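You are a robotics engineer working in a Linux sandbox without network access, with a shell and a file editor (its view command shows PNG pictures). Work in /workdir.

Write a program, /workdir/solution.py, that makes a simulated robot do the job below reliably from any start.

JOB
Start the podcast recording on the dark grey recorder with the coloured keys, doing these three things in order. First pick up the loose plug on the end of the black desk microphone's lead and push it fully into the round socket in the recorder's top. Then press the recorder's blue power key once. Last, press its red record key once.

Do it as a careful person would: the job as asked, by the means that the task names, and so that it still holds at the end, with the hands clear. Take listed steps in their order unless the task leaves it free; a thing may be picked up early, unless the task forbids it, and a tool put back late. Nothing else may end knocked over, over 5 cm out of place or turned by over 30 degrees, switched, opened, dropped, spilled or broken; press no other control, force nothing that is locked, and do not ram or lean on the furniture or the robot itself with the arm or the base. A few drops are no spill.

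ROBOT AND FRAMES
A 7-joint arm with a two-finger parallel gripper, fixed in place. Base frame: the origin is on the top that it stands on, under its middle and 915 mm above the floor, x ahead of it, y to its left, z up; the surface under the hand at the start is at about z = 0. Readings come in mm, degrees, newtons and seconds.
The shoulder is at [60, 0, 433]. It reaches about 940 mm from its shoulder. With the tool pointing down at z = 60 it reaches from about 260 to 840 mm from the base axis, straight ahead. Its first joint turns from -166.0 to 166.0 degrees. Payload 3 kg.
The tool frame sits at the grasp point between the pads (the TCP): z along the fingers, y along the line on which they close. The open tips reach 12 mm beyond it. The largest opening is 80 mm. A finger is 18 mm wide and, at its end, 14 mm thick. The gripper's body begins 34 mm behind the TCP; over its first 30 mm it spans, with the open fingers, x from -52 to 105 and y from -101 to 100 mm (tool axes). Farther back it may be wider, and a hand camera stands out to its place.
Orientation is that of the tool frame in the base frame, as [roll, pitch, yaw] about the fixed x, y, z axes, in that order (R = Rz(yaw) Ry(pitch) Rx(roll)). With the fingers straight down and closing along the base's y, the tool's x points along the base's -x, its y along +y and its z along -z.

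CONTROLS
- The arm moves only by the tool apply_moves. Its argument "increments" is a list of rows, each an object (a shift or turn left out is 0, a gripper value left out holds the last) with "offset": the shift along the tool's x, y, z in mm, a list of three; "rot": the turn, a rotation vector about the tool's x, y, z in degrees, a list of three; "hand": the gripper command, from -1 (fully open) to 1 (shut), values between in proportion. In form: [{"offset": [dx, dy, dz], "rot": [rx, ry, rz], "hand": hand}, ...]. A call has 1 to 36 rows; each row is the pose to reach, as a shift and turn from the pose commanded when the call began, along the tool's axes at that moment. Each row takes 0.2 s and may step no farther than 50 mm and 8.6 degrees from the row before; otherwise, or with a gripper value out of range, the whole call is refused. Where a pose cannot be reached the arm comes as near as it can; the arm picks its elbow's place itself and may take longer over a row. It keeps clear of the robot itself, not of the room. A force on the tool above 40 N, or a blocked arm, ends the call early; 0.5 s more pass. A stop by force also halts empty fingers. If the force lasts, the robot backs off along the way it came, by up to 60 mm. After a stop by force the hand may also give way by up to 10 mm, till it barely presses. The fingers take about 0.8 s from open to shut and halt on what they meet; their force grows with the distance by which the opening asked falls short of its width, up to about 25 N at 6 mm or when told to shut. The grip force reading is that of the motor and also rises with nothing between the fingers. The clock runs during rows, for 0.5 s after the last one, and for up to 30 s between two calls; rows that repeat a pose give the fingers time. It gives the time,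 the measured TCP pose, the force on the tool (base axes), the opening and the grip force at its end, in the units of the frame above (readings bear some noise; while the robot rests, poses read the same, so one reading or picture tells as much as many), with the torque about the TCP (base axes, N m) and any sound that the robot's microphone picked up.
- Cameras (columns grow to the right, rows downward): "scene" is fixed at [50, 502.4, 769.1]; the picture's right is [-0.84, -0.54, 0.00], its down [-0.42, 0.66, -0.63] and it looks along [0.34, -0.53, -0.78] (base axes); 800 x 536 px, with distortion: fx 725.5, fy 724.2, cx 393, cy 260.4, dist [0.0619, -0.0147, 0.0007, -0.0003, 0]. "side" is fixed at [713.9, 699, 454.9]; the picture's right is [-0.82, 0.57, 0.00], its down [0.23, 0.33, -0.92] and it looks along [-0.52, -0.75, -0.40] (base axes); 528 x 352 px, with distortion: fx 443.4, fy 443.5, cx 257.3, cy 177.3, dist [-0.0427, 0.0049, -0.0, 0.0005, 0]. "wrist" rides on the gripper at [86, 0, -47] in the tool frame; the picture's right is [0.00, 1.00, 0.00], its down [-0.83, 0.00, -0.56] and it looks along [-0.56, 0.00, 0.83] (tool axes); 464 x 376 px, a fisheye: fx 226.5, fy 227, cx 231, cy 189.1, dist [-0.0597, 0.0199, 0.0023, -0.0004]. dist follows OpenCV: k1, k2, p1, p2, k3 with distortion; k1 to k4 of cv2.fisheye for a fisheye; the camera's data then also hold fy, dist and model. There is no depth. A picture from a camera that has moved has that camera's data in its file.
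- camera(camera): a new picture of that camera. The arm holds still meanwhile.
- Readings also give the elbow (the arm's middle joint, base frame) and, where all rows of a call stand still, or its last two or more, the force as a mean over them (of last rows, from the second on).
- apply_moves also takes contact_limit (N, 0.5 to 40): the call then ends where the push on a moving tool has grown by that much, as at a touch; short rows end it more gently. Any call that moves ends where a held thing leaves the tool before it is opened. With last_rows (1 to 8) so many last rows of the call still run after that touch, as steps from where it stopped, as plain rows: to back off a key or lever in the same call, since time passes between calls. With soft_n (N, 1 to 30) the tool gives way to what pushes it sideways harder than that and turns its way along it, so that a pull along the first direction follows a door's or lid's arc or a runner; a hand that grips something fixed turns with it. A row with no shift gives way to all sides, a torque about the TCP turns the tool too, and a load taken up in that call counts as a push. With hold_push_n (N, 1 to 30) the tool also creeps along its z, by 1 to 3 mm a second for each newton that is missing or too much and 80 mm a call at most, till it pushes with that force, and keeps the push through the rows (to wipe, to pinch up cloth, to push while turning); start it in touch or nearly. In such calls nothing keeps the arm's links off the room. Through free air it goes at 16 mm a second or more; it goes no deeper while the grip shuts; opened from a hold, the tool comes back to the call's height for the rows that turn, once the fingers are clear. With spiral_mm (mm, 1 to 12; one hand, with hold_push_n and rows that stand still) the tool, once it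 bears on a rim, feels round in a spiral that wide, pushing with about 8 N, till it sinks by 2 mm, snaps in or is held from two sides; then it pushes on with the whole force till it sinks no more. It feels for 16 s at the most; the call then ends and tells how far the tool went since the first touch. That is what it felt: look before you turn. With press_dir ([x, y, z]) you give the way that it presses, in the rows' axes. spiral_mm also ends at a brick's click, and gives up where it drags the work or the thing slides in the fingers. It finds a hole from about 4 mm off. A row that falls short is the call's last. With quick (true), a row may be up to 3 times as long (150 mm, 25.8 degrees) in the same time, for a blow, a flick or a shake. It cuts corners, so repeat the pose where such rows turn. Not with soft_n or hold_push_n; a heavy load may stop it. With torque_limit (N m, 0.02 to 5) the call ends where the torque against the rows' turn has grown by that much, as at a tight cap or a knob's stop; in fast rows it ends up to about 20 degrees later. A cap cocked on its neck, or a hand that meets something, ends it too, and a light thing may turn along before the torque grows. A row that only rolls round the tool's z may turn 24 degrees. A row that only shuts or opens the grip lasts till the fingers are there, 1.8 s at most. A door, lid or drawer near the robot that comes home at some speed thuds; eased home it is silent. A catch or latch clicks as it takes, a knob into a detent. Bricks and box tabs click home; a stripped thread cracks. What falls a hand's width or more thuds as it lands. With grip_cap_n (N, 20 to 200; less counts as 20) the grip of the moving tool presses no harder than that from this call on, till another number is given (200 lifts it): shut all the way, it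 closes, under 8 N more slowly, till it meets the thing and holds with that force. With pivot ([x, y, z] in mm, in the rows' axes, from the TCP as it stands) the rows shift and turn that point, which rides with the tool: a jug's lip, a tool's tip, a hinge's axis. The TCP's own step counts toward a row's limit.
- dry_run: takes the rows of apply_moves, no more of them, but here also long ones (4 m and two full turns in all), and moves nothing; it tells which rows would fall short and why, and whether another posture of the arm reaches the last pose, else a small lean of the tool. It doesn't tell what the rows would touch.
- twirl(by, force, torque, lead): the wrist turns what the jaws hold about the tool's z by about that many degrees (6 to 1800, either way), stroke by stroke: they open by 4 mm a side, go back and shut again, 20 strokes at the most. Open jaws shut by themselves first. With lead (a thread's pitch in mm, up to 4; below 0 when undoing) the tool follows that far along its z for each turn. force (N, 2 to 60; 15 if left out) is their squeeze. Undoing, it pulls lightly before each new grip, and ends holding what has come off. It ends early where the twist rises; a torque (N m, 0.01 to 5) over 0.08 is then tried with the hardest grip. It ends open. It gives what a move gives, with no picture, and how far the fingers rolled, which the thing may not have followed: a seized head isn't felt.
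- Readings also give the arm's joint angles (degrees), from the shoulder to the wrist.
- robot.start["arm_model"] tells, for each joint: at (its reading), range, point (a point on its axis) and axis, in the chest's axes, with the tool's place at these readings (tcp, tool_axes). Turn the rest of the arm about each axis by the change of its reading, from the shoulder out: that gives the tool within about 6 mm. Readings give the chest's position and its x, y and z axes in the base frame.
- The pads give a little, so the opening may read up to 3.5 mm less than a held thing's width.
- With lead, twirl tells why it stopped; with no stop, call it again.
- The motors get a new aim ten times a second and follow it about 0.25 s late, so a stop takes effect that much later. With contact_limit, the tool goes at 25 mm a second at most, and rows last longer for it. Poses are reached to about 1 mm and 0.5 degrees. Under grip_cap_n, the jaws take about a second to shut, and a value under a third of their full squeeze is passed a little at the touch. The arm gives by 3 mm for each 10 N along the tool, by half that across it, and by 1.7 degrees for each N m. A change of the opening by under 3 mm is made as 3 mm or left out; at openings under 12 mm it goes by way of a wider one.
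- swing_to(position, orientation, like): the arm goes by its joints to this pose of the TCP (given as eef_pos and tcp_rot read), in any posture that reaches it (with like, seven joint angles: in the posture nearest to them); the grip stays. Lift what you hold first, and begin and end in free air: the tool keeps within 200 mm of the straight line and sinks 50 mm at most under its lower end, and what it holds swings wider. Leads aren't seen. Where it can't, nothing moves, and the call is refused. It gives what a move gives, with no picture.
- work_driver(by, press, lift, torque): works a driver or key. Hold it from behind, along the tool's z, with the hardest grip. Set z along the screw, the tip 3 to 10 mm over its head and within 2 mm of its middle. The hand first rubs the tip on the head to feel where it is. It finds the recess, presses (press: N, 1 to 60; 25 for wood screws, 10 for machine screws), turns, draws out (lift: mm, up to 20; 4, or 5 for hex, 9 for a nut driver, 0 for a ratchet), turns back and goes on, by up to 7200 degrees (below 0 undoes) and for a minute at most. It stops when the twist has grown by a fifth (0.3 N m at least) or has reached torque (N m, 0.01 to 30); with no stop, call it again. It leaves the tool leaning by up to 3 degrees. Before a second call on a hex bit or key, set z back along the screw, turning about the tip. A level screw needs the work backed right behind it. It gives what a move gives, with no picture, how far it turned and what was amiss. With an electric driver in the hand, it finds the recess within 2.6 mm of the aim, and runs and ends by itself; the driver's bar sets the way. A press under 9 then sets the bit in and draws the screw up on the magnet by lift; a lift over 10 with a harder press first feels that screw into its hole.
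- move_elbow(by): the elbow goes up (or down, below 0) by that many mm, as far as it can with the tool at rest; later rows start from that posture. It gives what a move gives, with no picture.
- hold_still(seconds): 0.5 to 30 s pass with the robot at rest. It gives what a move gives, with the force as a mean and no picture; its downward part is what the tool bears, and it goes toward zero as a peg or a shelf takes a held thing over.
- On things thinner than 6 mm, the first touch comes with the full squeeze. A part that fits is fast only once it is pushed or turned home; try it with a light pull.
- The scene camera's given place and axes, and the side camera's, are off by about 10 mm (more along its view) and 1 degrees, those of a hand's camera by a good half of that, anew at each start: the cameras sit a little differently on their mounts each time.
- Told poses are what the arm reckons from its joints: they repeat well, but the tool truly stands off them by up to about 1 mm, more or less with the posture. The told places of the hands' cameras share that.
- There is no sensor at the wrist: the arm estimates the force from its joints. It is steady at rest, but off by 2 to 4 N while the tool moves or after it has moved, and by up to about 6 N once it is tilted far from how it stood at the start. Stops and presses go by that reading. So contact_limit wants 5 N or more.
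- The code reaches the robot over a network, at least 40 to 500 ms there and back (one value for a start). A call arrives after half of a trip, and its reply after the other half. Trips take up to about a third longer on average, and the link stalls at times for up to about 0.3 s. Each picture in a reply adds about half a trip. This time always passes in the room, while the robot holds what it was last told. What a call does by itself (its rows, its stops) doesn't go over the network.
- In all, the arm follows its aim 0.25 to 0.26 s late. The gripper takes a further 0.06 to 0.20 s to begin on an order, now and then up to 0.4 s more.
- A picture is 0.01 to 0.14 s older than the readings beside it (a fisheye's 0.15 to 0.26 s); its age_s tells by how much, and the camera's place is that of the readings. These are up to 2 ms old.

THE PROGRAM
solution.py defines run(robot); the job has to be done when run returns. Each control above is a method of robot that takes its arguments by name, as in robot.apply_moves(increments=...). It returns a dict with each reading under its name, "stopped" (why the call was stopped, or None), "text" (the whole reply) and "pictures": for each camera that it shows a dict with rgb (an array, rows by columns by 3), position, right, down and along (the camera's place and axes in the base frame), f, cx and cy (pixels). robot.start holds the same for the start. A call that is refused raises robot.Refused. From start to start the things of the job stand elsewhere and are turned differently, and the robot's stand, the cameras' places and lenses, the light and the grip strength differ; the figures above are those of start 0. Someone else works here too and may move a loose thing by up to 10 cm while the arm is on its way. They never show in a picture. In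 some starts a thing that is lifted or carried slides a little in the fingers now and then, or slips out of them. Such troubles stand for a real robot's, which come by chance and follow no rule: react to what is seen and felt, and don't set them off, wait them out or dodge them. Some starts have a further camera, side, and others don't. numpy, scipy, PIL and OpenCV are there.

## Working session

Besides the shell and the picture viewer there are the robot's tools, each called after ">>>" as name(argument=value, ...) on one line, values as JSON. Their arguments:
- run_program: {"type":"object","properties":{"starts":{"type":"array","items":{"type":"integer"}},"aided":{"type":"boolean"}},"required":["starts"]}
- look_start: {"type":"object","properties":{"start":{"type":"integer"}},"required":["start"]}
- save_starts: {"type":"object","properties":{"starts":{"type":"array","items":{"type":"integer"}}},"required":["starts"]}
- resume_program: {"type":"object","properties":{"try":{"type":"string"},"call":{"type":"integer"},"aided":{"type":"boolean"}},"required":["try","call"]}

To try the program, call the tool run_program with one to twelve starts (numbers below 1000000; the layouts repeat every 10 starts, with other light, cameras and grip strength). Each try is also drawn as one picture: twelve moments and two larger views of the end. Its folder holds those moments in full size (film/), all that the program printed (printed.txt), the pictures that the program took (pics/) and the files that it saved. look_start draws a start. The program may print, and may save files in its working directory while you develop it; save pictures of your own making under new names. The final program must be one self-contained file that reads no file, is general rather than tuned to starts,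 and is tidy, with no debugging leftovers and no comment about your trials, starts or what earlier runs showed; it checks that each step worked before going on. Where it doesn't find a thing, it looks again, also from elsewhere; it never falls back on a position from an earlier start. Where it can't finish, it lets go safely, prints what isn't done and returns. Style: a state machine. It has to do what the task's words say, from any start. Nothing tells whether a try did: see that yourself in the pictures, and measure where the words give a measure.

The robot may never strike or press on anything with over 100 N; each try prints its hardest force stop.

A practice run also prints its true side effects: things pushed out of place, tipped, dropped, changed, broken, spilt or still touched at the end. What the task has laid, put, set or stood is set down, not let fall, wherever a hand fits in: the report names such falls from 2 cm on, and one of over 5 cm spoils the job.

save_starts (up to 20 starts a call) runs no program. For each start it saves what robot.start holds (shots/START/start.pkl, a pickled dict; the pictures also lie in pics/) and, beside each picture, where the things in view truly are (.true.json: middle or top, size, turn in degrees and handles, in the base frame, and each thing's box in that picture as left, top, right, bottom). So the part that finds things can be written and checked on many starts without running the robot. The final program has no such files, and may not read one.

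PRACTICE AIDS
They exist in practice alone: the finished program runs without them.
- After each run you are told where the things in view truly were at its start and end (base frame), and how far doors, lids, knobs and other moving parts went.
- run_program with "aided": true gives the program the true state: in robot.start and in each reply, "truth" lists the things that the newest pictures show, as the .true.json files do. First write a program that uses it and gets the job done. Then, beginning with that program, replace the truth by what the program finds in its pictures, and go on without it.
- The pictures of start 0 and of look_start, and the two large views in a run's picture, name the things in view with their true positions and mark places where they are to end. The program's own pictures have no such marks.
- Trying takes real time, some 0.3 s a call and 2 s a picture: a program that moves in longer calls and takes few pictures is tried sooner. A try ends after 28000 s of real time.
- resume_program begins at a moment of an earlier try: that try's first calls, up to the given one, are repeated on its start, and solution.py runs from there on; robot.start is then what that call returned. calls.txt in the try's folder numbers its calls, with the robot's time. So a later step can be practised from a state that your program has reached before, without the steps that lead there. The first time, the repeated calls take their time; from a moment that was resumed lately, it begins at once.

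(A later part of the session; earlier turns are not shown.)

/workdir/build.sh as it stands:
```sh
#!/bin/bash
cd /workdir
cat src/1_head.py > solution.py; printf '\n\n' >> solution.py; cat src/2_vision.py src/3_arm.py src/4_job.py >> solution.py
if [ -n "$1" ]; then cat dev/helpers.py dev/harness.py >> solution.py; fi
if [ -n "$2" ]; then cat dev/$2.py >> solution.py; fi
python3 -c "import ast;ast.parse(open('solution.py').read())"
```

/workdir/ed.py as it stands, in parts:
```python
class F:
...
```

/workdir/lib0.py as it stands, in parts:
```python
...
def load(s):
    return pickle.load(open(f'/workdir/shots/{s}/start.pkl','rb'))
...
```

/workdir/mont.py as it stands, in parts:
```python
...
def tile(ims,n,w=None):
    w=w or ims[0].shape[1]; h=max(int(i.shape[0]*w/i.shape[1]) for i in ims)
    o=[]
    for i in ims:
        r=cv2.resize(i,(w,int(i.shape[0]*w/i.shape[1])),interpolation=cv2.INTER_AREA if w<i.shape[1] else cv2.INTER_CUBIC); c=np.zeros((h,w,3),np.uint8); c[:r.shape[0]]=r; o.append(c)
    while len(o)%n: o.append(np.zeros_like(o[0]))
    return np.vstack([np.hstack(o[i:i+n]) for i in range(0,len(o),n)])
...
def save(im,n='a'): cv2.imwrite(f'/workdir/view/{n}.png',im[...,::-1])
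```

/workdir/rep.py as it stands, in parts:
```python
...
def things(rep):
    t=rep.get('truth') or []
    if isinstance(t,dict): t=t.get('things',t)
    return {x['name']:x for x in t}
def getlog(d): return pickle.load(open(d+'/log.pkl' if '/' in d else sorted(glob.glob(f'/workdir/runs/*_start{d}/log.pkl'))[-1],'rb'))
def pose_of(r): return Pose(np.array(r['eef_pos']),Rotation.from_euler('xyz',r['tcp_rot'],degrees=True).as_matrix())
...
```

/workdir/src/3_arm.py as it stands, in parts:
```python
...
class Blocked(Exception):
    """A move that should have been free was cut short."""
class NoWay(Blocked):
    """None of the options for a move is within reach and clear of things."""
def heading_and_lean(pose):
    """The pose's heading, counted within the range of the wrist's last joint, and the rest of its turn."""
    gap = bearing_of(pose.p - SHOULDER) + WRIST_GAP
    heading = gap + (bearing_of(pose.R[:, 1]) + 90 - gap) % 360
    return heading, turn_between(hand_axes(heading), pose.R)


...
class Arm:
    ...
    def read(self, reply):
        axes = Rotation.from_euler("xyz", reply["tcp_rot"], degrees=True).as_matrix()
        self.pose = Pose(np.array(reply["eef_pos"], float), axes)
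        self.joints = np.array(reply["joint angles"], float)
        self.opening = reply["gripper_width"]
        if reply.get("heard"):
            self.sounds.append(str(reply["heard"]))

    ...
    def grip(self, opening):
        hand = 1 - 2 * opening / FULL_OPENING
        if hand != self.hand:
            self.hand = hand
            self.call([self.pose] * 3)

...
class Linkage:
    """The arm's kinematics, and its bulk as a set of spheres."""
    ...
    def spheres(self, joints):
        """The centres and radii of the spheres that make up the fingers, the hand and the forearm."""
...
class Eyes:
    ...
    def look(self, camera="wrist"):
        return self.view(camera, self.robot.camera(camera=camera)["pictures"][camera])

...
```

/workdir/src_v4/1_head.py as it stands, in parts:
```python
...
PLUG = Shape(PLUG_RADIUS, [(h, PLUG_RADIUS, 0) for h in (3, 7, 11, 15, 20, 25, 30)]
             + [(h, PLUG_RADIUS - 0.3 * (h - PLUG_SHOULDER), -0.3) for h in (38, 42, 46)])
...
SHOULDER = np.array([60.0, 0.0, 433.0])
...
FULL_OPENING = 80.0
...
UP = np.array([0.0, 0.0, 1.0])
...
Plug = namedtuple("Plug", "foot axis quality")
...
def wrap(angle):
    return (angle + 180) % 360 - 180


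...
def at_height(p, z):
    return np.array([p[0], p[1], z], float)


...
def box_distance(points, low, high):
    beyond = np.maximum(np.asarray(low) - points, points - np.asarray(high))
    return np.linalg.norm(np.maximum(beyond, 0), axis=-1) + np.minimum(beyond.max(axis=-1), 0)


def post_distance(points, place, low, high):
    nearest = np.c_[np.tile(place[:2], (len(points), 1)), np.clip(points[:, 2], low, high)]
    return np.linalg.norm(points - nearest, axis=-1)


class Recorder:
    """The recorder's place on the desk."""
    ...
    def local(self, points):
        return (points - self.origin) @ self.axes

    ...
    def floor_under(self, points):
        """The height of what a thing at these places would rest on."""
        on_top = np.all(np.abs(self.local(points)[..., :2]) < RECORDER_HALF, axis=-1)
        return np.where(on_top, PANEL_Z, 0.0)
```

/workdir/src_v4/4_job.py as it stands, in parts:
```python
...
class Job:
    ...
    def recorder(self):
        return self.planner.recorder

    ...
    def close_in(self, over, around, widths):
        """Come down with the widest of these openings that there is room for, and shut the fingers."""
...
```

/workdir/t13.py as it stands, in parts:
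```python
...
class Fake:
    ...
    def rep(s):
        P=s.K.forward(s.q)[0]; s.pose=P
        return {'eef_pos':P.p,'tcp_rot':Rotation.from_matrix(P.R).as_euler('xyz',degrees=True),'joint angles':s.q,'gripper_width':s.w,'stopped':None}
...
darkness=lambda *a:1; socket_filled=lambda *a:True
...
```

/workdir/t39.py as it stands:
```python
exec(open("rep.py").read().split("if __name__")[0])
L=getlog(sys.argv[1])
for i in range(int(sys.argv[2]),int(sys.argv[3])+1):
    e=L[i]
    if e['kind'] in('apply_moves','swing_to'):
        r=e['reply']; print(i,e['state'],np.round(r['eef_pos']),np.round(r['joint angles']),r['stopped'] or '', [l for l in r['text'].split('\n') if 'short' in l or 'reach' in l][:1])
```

```bash
cd /workdir; python3 t39.py 92 312 318; python3 t39.py 92 217 221;  python3 -c "
import pickle
L=pickle.load(open('runs/015_start92/log.pkl','rb'))
for i in (219,220,314,315): print(L[i]['reply']['text'][:700]); print(L[i]['args']['increments'][-1])"
```

```text
312 grasp [186. 191.  48.] [  32.   34.   23.  165.   36.   -4. -188.]  []
313 grasp [186. 191.  48.] [  31.   34.   24.  165.   36.   -5. -188.]  []
314 grasp [187. 190.  46.] [  30.   35.   23.  165.   36.   -5. -188.]  ["out of reach, approached as far as the arm can: row 2 (row 2: the arm would meet the robot's body; short by 5.0 mm and 0.0 degrees)"]
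315 grasp [187. 190.  46.] [  30.   35.   23.  165.   36.   -5. -188.]  ["out of reach, approached as far as the arm can: row 1 (row 1: the arm would meet the robot's body; short by 6.0 mm and 0.0 degrees)"]
317 recover [186. 191. 170.] [  49.   -2.    4.  170.   16.   37. -165.]  []
217 set_down [196. 197.  63.] [  38.   28.   16.  167.   24.   -2. -176.]  []
218 set_down [196. 197.  63.] [  38.   28.   16.  167.   24.   -2. -176.]  []
219 set_down [176. 186.  90.] [  51.   19.    9.  169.   27.   11. -172.]  ["out of reach, approached as far as the arm can: row 5 (row 5: the arm would meet the robot's body; short by 11.0 mm and 3.0 degrees)"]
220 set_down [175. 187.  92.] [  51.   18.    9.  169.   26.   12. -172.]  ["out of reach, approached as far as the arm can: row 1 (row 1: the arm would meet the robot's body; short by 7.0 mm and 1.0 degrees)"]
time_s: 312.8
eef_pos: [175.7, 186.1, 90.2]
tcp_rot: [176.2, 19.0, 24.2]
force: [-0.4, -0.5, -2.3]
ft_torque: [0.09, 0.09, 0.0]
gripper_width: 79.6
finger_force: 0.3
joint angles: [50.8, 18.8, 8.8, 169.3, 26.7, 11.0, -172.2]
elbow: [163.1, 147.0, 706.0]
out of reach, approached as far as the arm can: row 5 (row 5: the arm would meet the robot's body; short by 11.0 mm and 3.0 degrees)
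joints allow a turn about the tool's z of: [40.0, 0.0]
chest position: [-0.0, 0.1, 433.1]
chest axes: [[1.0, 0.0, 0.0], [0.0, 1.0, 0.0], [0.0, 0.0, 1.0]]
{'offset': [-62.851463510853996, -0.6105986635257459, -87.46039505865434], 'rot': [-10.12780649813999, -14.64998729298307, 2.6087176642304644], 'hand': -1.0}
time_s: 313.6
eef_pos: [174.9, 186.6, 91.9]
tcp_rot: [176.3, 19.7, 24.2]
force: [-0.2, -0.9, -0.1]
ft_torque: [0.4, -0.2, -0.11]
gripper_width: 79.6
finger_force: 0.0
joint angles: [50.9, 18.3, 8.6, 169.2, 26.4, 12.3, -172.1]
elbow: [162.0, 145.0, 707.9]
out of reach, approached as far as the arm can: row 1 (row 1: the arm would meet the robot's body; short by 7.0 mm and 1.0 degrees)
joints allow a turn about the tool's z of: [40.0, 0.0]
chest position: [-0.0, 0.1, 433.1]
chest axes: [[1.0, 0.0, 0.0], [0.0, 1.0, 0.0], [0.0, 0.0, 1.0]]
{'offset': [-39.885231616005676, 3.692060471898626, -62.83737549266851], 'rot': [-6.324025378618957, -9.503175399177309, 1.4793736159940711], 'hand': -1.0}
time_s: 456.9
eef_pos: [186.7, 190.5, 45.6]
tcp_rot: [-176.8, 16.0, 24.8]
force: [-0.3, 0.2, -0.1]
ft_torque: [0.15, -0.31, 0.01]
gripper_width: 25.8
finger_force: 0.1
joint angles: [30.5, 34.6, 23.3, 164.9, 36.0, -5.1, -188.3]
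elbow: [252.2, 151.0, 650.0]
out of reach, approached as far as the arm can: row 2 (row 2: the arm would meet the robot's body; short by 5.0 mm and 0.0 degrees)
joints allow a turn about the tool's z of: [0.0, -20.0]
chest position: [-0.0, 0.1, 433.1]
chest axes: [[1.0, 0.0, 0.0], [0.0, 1.0, 0.0], [0.0, 0.0, 1.0]]
{'offset': [3.98563544344759, 0.4849478117194196, 14.888720282009727], 'rot': [-0.41292848642874547, -0.14214783039344894, 0.4047965114845448], 'hand': 0.35}
time_s: 457.7
eef_pos: [186.6, 190.4, 45.6]
tcp_rot: [-176.8, 16.0, 24.8]
force: [-0.4, 0.5, 0.0]
ft_torque: [0.13, -0.32, 0.02]
gripper_width: 25.8
finger_force: 0.1
joint angles: [30.5, 34.6, 23.3, 164.9, 36.0, -5.1, -188.3]
elbow: [252.2, 151.0, 650.0]
out of reach, approached as far as the arm can: row 1 (row 1: the arm would meet the robot's body; short by 6.0 mm and 0.0 degrees)
joints allow a turn about the tool's z of: [0.0, -20.0]
chest position: [-0.0, 0.1, 433.1]
chest axes: [[1.0, 0.0, 0.0], [0.0, 1.0, 0.0], [0.0, 0.0, 1.0]]
{'offset': [2.679093323093193, -0.15562749921374414, 12.69495389545835], 'rot': [-0.41292848642874547, -0.14214783039344894, 0.4047965114845448], 'hand': 0.35}
```

```bash
cd /workdir; cat > t40.py <<'E'
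exec(open("rep.py").read().split("if __name__")[0])
import glob,os
for d in sorted(glob.glob('runs/0*')):
    if not os.path.exists(d+'/log.pkl') or int(d[5:8])<9: continue
    L=pickle.load(open(d+'/log.pkl','rb')); rec=None; prev=None
    for i,e in enumerate(L):
        if e['kind']=='state':
            j=e['job']; rec=Recorder(*j['rec'][1:]) if j['rec'] else None; continue
        if e['kind'] not in('apply_moves','swing_to'): continue
        r=e['reply']; s=r['stopped'] or ''
        if ('block' in s or 'force' in s or 'meet the robot' in r['text']) :
            P=pose_of(r); h,l=heading_and_lean(P)
            print(d[5:],i,e['state'],e['kind'],rec.local(P.p).round(),'h%.0f'%wrap(h-rec.yaw),l.round()[:2],np.round(r['joint angles']),'F%.0f'%np.linalg.norm(r['force']),s[:70] or 'body', 'goal' ,e['args'].get('position') and rec.local(np.array(e['args']['position'])).round(), e['args'].get('like') and np.round(e['args']['like']))
        prev=e
E
python3 t40.py | grep -v "^015_start92"
```

```text
011_start51 114 inspect_plug swing_to [481. 129. 288.] h-54 [21. 10.] [-56. -16.   2. 162. -42.  34.  -9.] F2 the force on the tool passed its limit at 53 N (the readings are from  goal [673.  69. 285.] [-91. -10.   4. 158. -63.  24. -74.]
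011_start51 142 inspect_plug swing_to [275.  32. 253.] h-51 [-6. 28.] [-21.  -8.  -1. 155.  -2.  61. -16.] F3 the force on the tool passed its limit at 40 N (the readings are from  goal [-95.   4. 188.] [ 23.  35.  -3. 104.  -7.  70. -12.]
011_start53 199 set_down apply_moves [ -65. -234.   34.] h143 [  0. -17.] [  62.   60.   28.   97.  -24.   45. -133.] F1 stopped in row 5: the force on the tool changed by as much as was aske goal None None
011_start56 78 inspect_plug apply_moves [166. -33. 232.] h-123 [23. 10.] [-15. -16.   1. 168.   0.  52.  66.] F4 stopped in row 4: the force on the tool passed its limit at 40 N (the  goal None None
013_start70 120 set_down apply_moves [  85. -252.   66.] h-19 [-8. 30.] [ 42.  30.   8. 149.  30.  30.  -8.] F3 stopped in row 18: the force on the tool changed by as much as was ask goal None None
013_start72 50 set_down apply_moves [  99. -201.   70.] h130 [1. 5.] [ 79.  37. -33. 165. -37. -26. -89.] F8 stopped in row 15: the force on the tool changed by as much as was ask goal None None
013_start72 95 grasp apply_moves [  96. -233.   59.] h90 [6. 3.] [ 72.  36. -17. 166. -14. -26. -63.] F1 body goal None None
013_start74 257 inspect_plug swing_to [187.  67. 208.] h-53 [ 6. 25.] [ -7.   8.  -2. 145.  -7.  53.   6.] F2 the arm was blocked (hand on something outside); the commanded pose is goal [226.  73. 218.] [-12.   6.  -3. 145.  -8.  58.  -9.]
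013_start74 528 inspect_plug swing_to [165.  68. 285.] h-36 [-0. 30.] [ -2.   1.  -4. 138.  -8.  70. -10.] F1 the arm was blocked; the commanded pose is now the measured one goal [166.  68. 285.] [ -4.   1.  -1. 138.  -8.  70. -10.]
013_start75 369 set_down apply_moves [ 169. -376.   73.] h126 [  5. -11.] [  46.   34.   17.  142.   31.    5. -142.] F5 stopped in row 13: the force on the tool changed by as much as was ask goal None None
014_start77 50 set_down apply_moves [  44. -226.   73.] h-33 [-1. 25.] [ 30.  24.  10. 162.  28.  18.  -1.] F6 stopped in row 12: the force on the tool changed by as much as was ask goal None None
014_start77 379 lift apply_moves [  99. -252.   47.] h-12 [-0. 40.] [ 41.  33.   3. 158.  11.  29.  -1.] F1 body goal None None
014_start77 380 lift apply_moves [  99. -252.   47.] h-12 [-0. 40.] [ 41.  33.   3. 158.  11.  29.  -1.] F1 body goal None None
014_start78 145 set_down apply_moves [ -98. -227.   75.] h89 [ 9. 11.] [122.  35. -26. 144. -46.  -3. -32.] F2 stopped in row 13: the force on the tool changed by as much as was ask goal None None
014_start79 71 set_down apply_moves [-64. -30. 115.] h-30 [-9. 12.] [  7.  23.   6. 144.  13.  26. -16.] F4 stopped in row 17: the force on the tool changed by as much as was ask goal None None
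015_start88 488 inspect_plug swing_to [252.  99. 222.] h-102 [12.  7.] [ 16. -14.   3. 170. -10.  37.  40.] F2 the arm was blocked; the commanded pose is now the measured one goal [258. 106. 225.] [ 15. -15.  -0. 170.  -0.  34.  69.]
```

```bash
cd /workdir; cat > t41.py <<'E'
exec(open("rep.py").read().split("if __name__")[0])
L=getlog(sys.argv[1]); T={}
for e in L:
    if e['kind']=='state':
        j=e['job']; rec=Recorder(*j['rec'][1:]) if j['rec'] else None; continue
    T.update(things(e['reply']))
for k,v in T.items():
    c=v.get('centre') or v.get('top'); print(k, rec.local(np.array(c,float)).round(), v.get('size'))
lk=Linkage(L[0]['reply'])
for i in map(int,sys.argv[2:]):
    c,r=lk.spheres(np.array(L[i]['reply']['joint angles'])); l=rec.local(c)
    k=np.argsort(-(l[:,1]+r))[:4]; print(i,[(int(a),l[a].round().tolist(),r[a]) for a in k])
E
python3 t41.py 74 257 528; python3 t41.py 88 488
```

```text
microphone plug [ 178. -205.   18.] [19.0, 19.0, 50.0]
podcast recorder [-0. -1. 30.] [250.0, 190.0, 61.0]
recorder power key [ 94. -20.  44.] None
record key [ 14. -61.  44.] None
foam windscreen [234. -31. 212.] [58.0, 56.0, 50.0]
bench disinfectant jar lid [279. 279. 256.] [90.0, 90.0, 58.0]
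lid [149. 289. 210.] [32.0, 32.0, 13.0]
desk microphone [234. -31. 108.] [110.0, 110.0, 215.0]
bench disinfectant jar [279. 279. 118.] [84.0, 84.0, 235.0]
green spray bottle trigger [505.  -3. 190.] None
styling gel jar pump [423. 278. 162.] None
glass [339. 144.  46.] [80.0, 78.0, 92.0]
neck brush [454.  69.  65.] [60.0, 58.0, 130.0]
water bottle [149. 289. 107.] [64.0, 64.0, 213.0]
desk microphone cord [147. -80.  30.] None
play key [ 95. -61.  44.] None
radio fader [-46. -64.  51.] None
stop key [ 54. -61.  44.] None
erase key [ 14. -19.  44.] None
desk fader [-91. -64.  51.] None
cutting comb [379. -16.   2.] [190.0, 30.0, 4.0]
podcast recorder cord [ -4. 246.  20.] None
podcast recorder plug [-21. 356. 130.] [36.0, 40.0, 43.0]
green spray bottle [517. -33. 117.] [86.0, 70.0, 234.0]
styling gel jar [424. 290.  69.] [74.0, 74.0, 137.0]
257 [(21, [120.0, 124.0, 388.0], np.float64(55.0)), (18, [215.0, 127.0, 280.0], np.float64(35.0)), (3, [234.0, 149.0, 249.0], np.float64(10.0)), (20, [145.0, 103.0, 321.0], np.float64(52.0))]
528 [(21, [85.0, 127.0, 458.0], np.float64(55.0)), (18, [175.0, 143.0, 347.0], np.float64(35.0)), (3, [187.0, 165.0, 313.0], np.float64(10.0)), (20, [115.0, 105.0, 393.0], np.float64(52.0))]
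microphone plug [-149. -247.   10.] [19.0, 19.0, 50.0]
podcast recorder [-1. -0. 30.] [250.0, 190.0, 61.0]
recorder power key [ 94. -18.  44.] None
record key [ 14. -60.  44.] None
erase key [ 14. -18.  44.] None
radio fader [-46. -62.  51.] None
desk fader [-91. -62.  51.] None
desk microphone cord [  37. -144.   30.] None
stop key [ 54. -60.  44.] None
mirror light switch [-149.  356.  285.] None
foam windscreen [206. -49. 212.] [58.0, 56.0, 50.0]
lid [150. 289. 210.] [32.0, 32.0, 13.0]
play key [ 94. -60.  44.] None
podcast recorder plug [-19. 358. 130.] [36.0, 40.0, 43.0]
podcast recorder cord [ -3. 247.  20.] None
water bottle [150. 289. 107.] [64.0, 64.0, 213.0]
desk microphone [206. -49. 108.] [110.0, 110.0, 215.0]
bench disinfectant jar lid [280. 279. 256.] [90.0, 90.0, 58.0]
cutting comb [379. -16.   2.] [190.0, 30.0, 4.0]
glass [340. 144.  46.] [80.0, 78.0, 92.0]
bench disinfectant jar [280. 279. 118.] [84.0, 84.0, 235.0]
green spray bottle trigger [505.  -4. 190.] None
neck brush [455.  68.  65.] [60.0, 58.0, 130.0]
side cabinet top drawer [-467.  121. -146.] None
styling gel jar pump [425. 277. 162.] None
styling gel jar [425. 288.  69.] [74.0, 74.0, 137.0]
wide neck strip dispenser [-560.  172.   69.] [100.0, 75.0, 138.0]
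wide dispenser lid [-560.  172.  155.] [108.0, 83.0, 55.0]
488 [(21, [216.0, 130.0, 416.0], np.float64(55.0)), (20, [230.0, 118.0, 343.0], np.float64(52.0)), (19, [176.0, 123.0, 278.0], np.float64(35.0)), (13, [254.0, 145.0, 260.0], np.float64(10.0))]
```

```bash
cd /workdir; python3 - <<'E'
exec(open("rep.py").read().split("if __name__")[0])
from PIL import Image
ims=[np.array(Image.open(p).convert('RGB')) for p in ('runs/013_start74/film/00_0s.png','runs/015_start88/film/11_910s.png')]
save(tile(ims,2,760))
E
```

```text
(no output)
```

View /workdir/view/a.png

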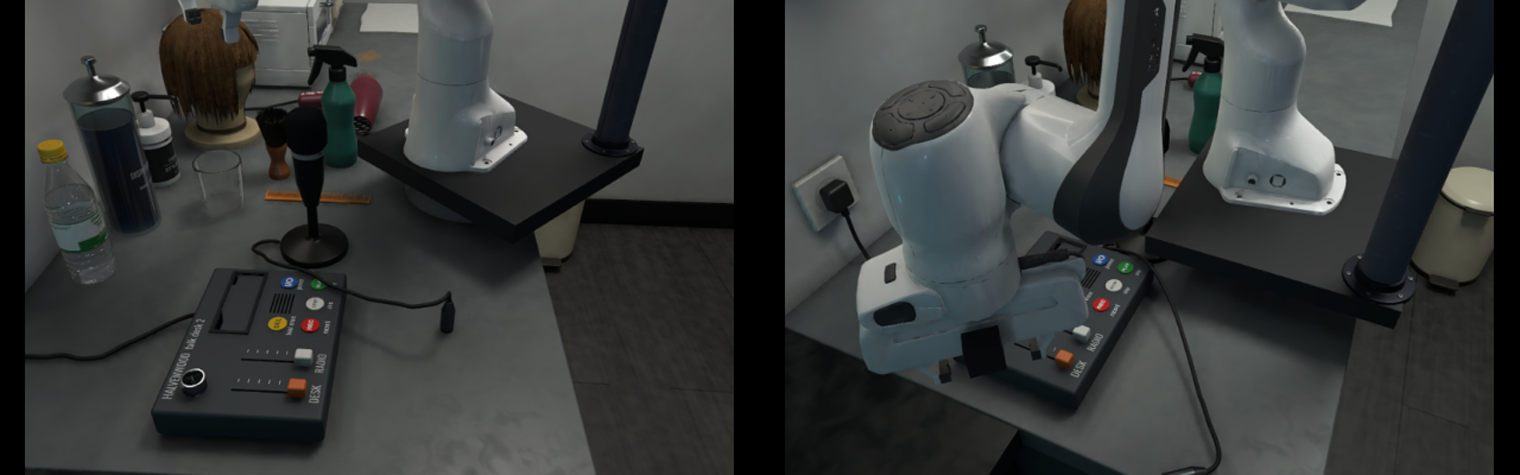

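```bash
cd /workdir; cat > t42.py <<'E'
exec(open("rep.py").read().split("if __name__")[0])
import glob,os
pts=[]
for d in sorted(glob.glob('runs/0*')):
    if not os.path.exists(d+'/log.pkl') or int(d[5:8])<9: continue
    L=pickle.load(open(d+'/log.pkl','rb')); lk=Linkage(L[0]['reply'])
    rec=[Recorder(*e['job']['rec'][1:]) for e in L if e['kind']=='state' and e['job']['rec']][-1]
    for i,e in enumerate(L):
        if e['kind'] not in('apply_moves','swing_to','start'): continue
        r=e['reply']; s=r.get('stopped') or ''
        q=np.array(r['joint angles']); c,rad=lk.spheres(q); P=pose_of(r)
        c=np.r_[c,[P.p-255*P.R[:,2]]]; rad=np.r_[rad,50]; l=rec.local(c)
        m=l[:,2]+rad>400
        if m.any():
            k=np.argmax(np.where(m,l[:,1]+rad,-1e3)); pts.append((l[k,1]+rad[k],l[k,2],l[k,0],k,d[5:],i,e.get('state'),s[:30]))
    del L
pts.sort(reverse=True)
seen=set()
for p in pts[:400]:
    key=(p[4][-1],p[6],int(p[0]/8),p[7])
    if key in seen or p[0]<165: continue
    seen.add(key); print('y%.0f z%.0f x%.0f'%p[:3],*p[3:])
E
python3 t42.py | head -60
```

```text
y218 z390 x14 28 015_start88 388 inspect_plug 
y216 z391 x15 28 015_start88 385 inspect_plug 
y208 z409 x-98 28 011_start51 77 inspect_plug 
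y208 z409 x-98 28 013_start74 425 inspect_plug 
y206 z403 x-107 28 013_start74 151 inspect_plug 
y202 z409 x-104 28 015_start88 360 inspect_plug 
y195 z378 x502 18 011_start51 114 inspect_plug the force on the tool passed i
y195 z378 x503 18 011_start51 116 recover 
y195 z370 x-12 21 013_start74 593 inspect_plug 
y193 z506 x63 28 013_start74 530 recover 
y193 z506 x64 28 013_start74 528 inspect_plug the arm was blocked; the comma
y193 z369 x-13 21 013_start74 315 survey 
y191 z476 x220 28 011_start51 142 inspect_plug the force on the tool passed i
y191 z476 x220 28 011_start51 144 recover 
y190 z370 x-10 21 015_start88 224 inspect_plug 
y190 z437 x102 28 013_start74 259 recover 
y190 z437 x102 28 013_start74 257 inspect_plug the arm was blocked (hand on s
y189 z470 x207 28 015_start88 488 inspect_plug the arm was blocked; the comma
y189 z470 x207 28 015_start88 490 recover 
y189 z387 x-14 28 013_start74 594 inspect_plug 
y186 z369 x4 21 015_start88 417 survey 
y186 z409 x-114 28 011_start56 198 inspect_plug 
y185 z409 x-121 28 009_start33 24 inspect_plug 
y183 z527 x181 28 015_start88 247 inspect_plug 
y181 z409 x-123 28 011_start56 146 inspect_plug 
y176 z415 x-106 28 013_start75 192 inspect_plug 
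y175 z408 x25 18 015_start92 0 None 
y174 z420 x-48 28 013_start74 349 inspect_plug 
y173 z381 x202 18 012_start59 0 None 
y173 z396 x293 3 013_start74 0 None 
y171 z425 x-46 21 015_start88 409 inspect_plug 
y168 z369 x57 21 013_start75 187 inspect_plug 
y167 z369 x65 21 009_start33 38 inspect_plug 
y167 z370 x36 21 013_start74 292 inspect_plug 
y166 z446 x308 28 011_start56 72 inspect_plug 
y165 z370 x56 21 015_start88 237 inspect_plug 
```

```bash
cd /workdir; cat ed.py; python3 - <<'E'
from ed import F
f=F(1)
f.rep('''BACK_ROW = 215.0
''','''# Behind the recorder there is a row of bottles, and a shelf above them.
BACK_ROW = 215.0
SHELF = ((-1000, 185, 440), (1000, 400, 700))
''')
f=F(3)
f.rep('''(0, -66, -72, 35), (0, 66, -72, 35), (0, 0, -125, 52), (0, 0, -200, 55)], float)''',
'''(0, -66, -72, 35), (0, 66, -72, 35), (0, 0, -125, 52), (0, 0, -200, 55), (0, 0, -255, 50)],
                    float)''')
f.rep('''post_distance(centres, SHOULDER, 0, SHOULDER[2]) - 80, BACK_ROW - local[:, 1],
                         microphone]) - radii''','''post_distance(centres, SHOULDER, 0, SHOULDER[2]) - 80,
                         np.minimum(BACK_ROW - local[:, 1], box_distance(local, *SHELF)), microphone]) - radii''')
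f.rep('''            if stop or np.linalg.norm(self.pose.p - path[-1].p) > 12:
                raise Blocked(stop or "a pose is out of reach")
''','''            if stop:
                raise Blocked(stop)
            if np.linalg.norm(self.pose.p - path[-1].p) > 12:
                raise NoWay("a pose is out of reach")
''')
f.rep('''    """None of the options for a move is within reach and clear of things."""''','''    """A pose can't be reached, or not without touching things."""''')
f=F(4)
f.rep('''        except NoWay:
            return self.fetch
        if darkness(self.eyes.look(), PLUG, plug.foot, plug.axis, 2) < 0.25:
            return self.inspect_plug
        self.close_in(over, around, (60, 45) if standing else (40,))
''','''            if darkness(self.eyes.look(), PLUG, plug.foot, plug.axis, 2) < 0.25:
                return self.inspect_plug
            self.close_in(over, around, (60, 45) if standing else (40,))
        except NoWay:
            return self.fetch
''')
f.rep('''            self.candidates = [Plug(at_height(self.arm.pose.p, self.recorder.floor_under(self.arm.pose.p)), UP, 0)]
''','''            self.arm.grip(FULL_OPENING)
            self.candidates = [Plug(at_height(self.arm.pose.p, self.recorder.floor_under(self.arm.pose.p)), UP, 0)]
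''')
E
./build.sh dev; cat t13.py; sed -n 1,5p runs/015_start92/calls.txt; python3 - <<'E'
import pickle
L=pickle.load(open('/workdir/runs/015_start92/log.pkl','rb'))
n=0
for i,e in enumerate(L):
    if e['kind'] not in('state','start'): n+=1
    if i in (276,291): print(i,n,e['kind'])
E
```

```text
class F:
    def __init__(s,n): s.p={'1':'src/1_head.py','2':'src/2_vision.py','3':'src/3_arm.py','4':'src/4_job.py'}[str(n)]; s.s=open(s.p).read()
    def rep(s,a,b):
        assert s.s.count(a)==1,(a,s.s.count(a)); s.s=s.s.replace(a,b); open(s.p,'w').write(s.s)
    def between(s,a,b,new):
        "replace from the start of a up to (not including) b"
        assert s.s.count(a)==1,(a,s.s.count(a)); i=s.s.index(a); j=s.s.index(b,i+1); s.s=s.s[:i]+new+s.s[j:]; open(s.p,'w').write(s.s)
# offline: kinematic fake robot to exercise planner on all layouts
exec(open("rep.py").read().split("if __name__")[0]); exec(open('src/4_job.py').read())
class Fake:
    class Refused(Exception): pass
    def __init__(s,st): s.start=st; s.K=Linkage(st); s.q=np.array(st['joint angles']); s.pose=pose_of(st); s.w=80; s.log=[]
    def rep(s):
        P=s.K.forward(s.q)[0]; s.pose=P
        return {'eef_pos':P.p,'tcp_rot':Rotation.from_matrix(P.R).as_euler('xyz',degrees=True),'joint angles':s.q,'gripper_width':s.w,'stopped':None}
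    def apply_moves(s,increments,**k):
        P=s.pose; pr=np.zeros(3); po=np.zeros(3); assert len(increments)<=36
        for r in increments:
            assert np.linalg.norm(r['offset']-po)<50 and np.linalg.norm(turn_between(turn(pr),turn(r['rot'])))<8.6; po=np.array(r['offset']); pr=r['rot']
            s.q,m=s.K.track(s.q,Pose(P.p+P.R@r['offset'],P.R@turn(r['rot']))); s.w=max(18.4,(1-r['hand'])*40)
        return s.rep()
    def swing_to(s,position,orientation,like): s.q=np.array(like); return s.rep()
    def camera(s,camera): return {'pictures':s.start['pictures']}
darkness=lambda *a:1; socket_filled=lambda *a:True
for n in map(int,sys.argv[1:]):
    L=getlog('runs/005_start20' if n==20 else str(n)); R=Fake(L[0]['reply']); J=Job(R); j=[e for e in L if e['kind']=='state' and e['name']=='survey'][-1]['job']
    J.planner.recorder=rec=Recorder(*j['rec'][1:]); J.planner.microphone=j['mic']; out=[]
    och=J.planner.choose
    def ch(options,way_for):
        t=time.process_time(); poses,way=och(options,way_for); d=[o[0] for o in options if o[1] is poses][0]-min(o[0] for o in options)
        out.append('%.0f/%.0f'%(d,way_for(poses)[0])+('(%.1fs)'%(time.process_time()-t) if time.process_time()-t>1.5 else '')); return poses,way
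    J.planner.choose=ch
    try:
        J.arm.move(within_reach(Pose(rec.point(0,-110,max(J.arm.pose.p[2],275)),J.arm.pose.R)))
        for point, heading, distance, tilt in (*J.OVERVIEWS,*J.CLOSE_VIEWS): J.look_at(rec.point(*point),rec.yaw+heading,distance,tilt)
        c=np.array(things(L[0]['reply'])['microphone plug']['centre']); tw=bearing_of(J.microphone-c); out.append('|insp')
        for h,d,t in ((bearing_of(SHOULDER - c), 220, 30), (tw - 50, 190, 0), (tw + 40, 190, 0)): J.look_at(c,h,d,t)
        jj=[e['job'] for e in L if e['kind']=='state' and e['name']=='grasp']; J.plug,J.lead=(Plug(*jj[0]['plug']),jj[0]['lead']) if jj and 'lead' in jj[0] else (Plug(c-25*UP,UP,1),c+np.outer(np.arange(0,100,4),level(tw))); out.append('|grasp'); J.grasp(); out.append("pitch%.0f lih%.0f h%.0f q5 %.0f"%(pitch_of(J.grip),J.lead_in_hand,wrap(heading_and_lean(J.arm.pose)[0]-rec.yaw),J.arm.joints[4]))
        fit_held_plug=lambda v,g:g; J.lift(); out.append('|carry'); J.carry(); out.append('|ins'); J.track_recorder=lambda v:False; J.microphone_moved=lambda v:0; J.insert(); J.leave_plug(); out.append('|check'); J.check()
        for k in ('power','record'): J.visits[getattr(J,'press_'+k)]=1; out.append('|'+k); J.press(k)
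        J.finish()
    except Blocked as e: out.append(repr(e))
    print(n,' '.join(out))
1 2.3 s apply_moves
2 3.6 s swing_to
3 3.7 s camera
4 6.1 s swing_to
5 6.2 s camera
276 235 state
291 249 state
```

```bash
cd /workdir; timeout 550 python3 t13.py 60 61 52 63 54 55 66 57 58 59
```

```text
The microphone is plugged in, and the power key and the record key have each been pressed once.
60 0/0 0/0 0/0 0/0 0/2 |insp 0/0 0/0 0/0 |grasp 0/0 pitch15 lih43 h-39 q5 25 |carry 0/0 |ins 0/0 |check 0/0 |power 0/2 |record 0/0 0/0
The microphone is plugged in, and the power key and the record key have each been pressed once.
61 0/0 0/0 0/0 0/0 0/0 |insp 0/0 0/0 0/0 |grasp 0/0 pitch15 lih52 h-20 q5 32 |carry 0/0 |ins 0/0 |check 0/0 |power 2/0 |record 0/0 0/0
The microphone is plugged in, and the power key and the record key have each been pressed once.
52 0/0 0/0 0/0 0/0 0/2 |insp 0/0 0/0 0/0 |grasp 5/0 pitch-5 lih-38 h-178 q5 3 |carry 5/0 |ins 0/0 |check 0/0 |power 2/0 |record 0/0 0/0
The microphone is plugged in, and the power key and the record key have each been pressed once.
63 0/0 0/0 0/0 0/0 0/1 |insp 0/0 0/0 0/0 |grasp 0/0 pitch15 lih-21 h70 q5 -6 |carry 0/5 |ins 0/0 |check 0/0 |power 2/0 |record 0/0 0/0
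The microphone is plugged in, and the power key and the record key have each been pressed once.
54 0/0 0/0 0/0 0/0 0/0 |insp 0/0 0/0 0/0 |grasp 2/0 pitch5 lih-57 h177 q5 -3 |carry 5/0 |ins 0/0 |check 0/0 |power 2/0 |record 0/0 0/0
The microphone is plugged in, and the power key and the record key have each been pressed once.
55 0/0 0/0 0/0 0/0 4/0 |insp 0/0 0/0 0/0 |grasp 0/0 pitch15 lih-50 h139 q5 -19 |carry 5/0 |ins 0/0 |check 0/0 |power 2/0 |record 0/0 0/0
The microphone is plugged in, and the power key and the record key have each been pressed once.
66 0/0 0/0 0/0 0/0 0/0 |insp 0/0 0/0 0/0 |grasp 2/0 pitch5 lih-53 h124 q5 -29 |carry 5/0 |ins 0/0 |check 0/0 |power 0/2 |record 0/0 0/0
The microphone is plugged in, and the power key and the record key have each been pressed once.
57 0/0 0/0 0/0 0/0 0/0 |insp 0/0 0/0 0/0 |grasp 2/0 pitch25 lih46 h-27 q5 22 |carry 0/0 |ins 0/0 |check 0/0 |power 2/0 |record 0/0 0/0
The microphone is plugged in, and the power key and the record key have each been pressed once.
58 0/0 0/0 0/0 0/0 4/0 |insp 0/0 0/0 0/0 |grasp 0/0 pitch15 lih-45 h83 q5 -36 |carry 5/0 |ins 0/0 |check 0/0 |power 5/0 |record 0/0 0/0
The microphone is plugged in, and the power key and the record key have each been pressed once.
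59 0/0 0/0 0/0 0/0 0/0 |insp 0/0 0/0 0/0 |grasp 0/0 pitch15 lih51 h-49 q5 8 |carry 0/0 |ins 0/0 |check 0/0 |power 2/0 |record 0/0 0/0
```

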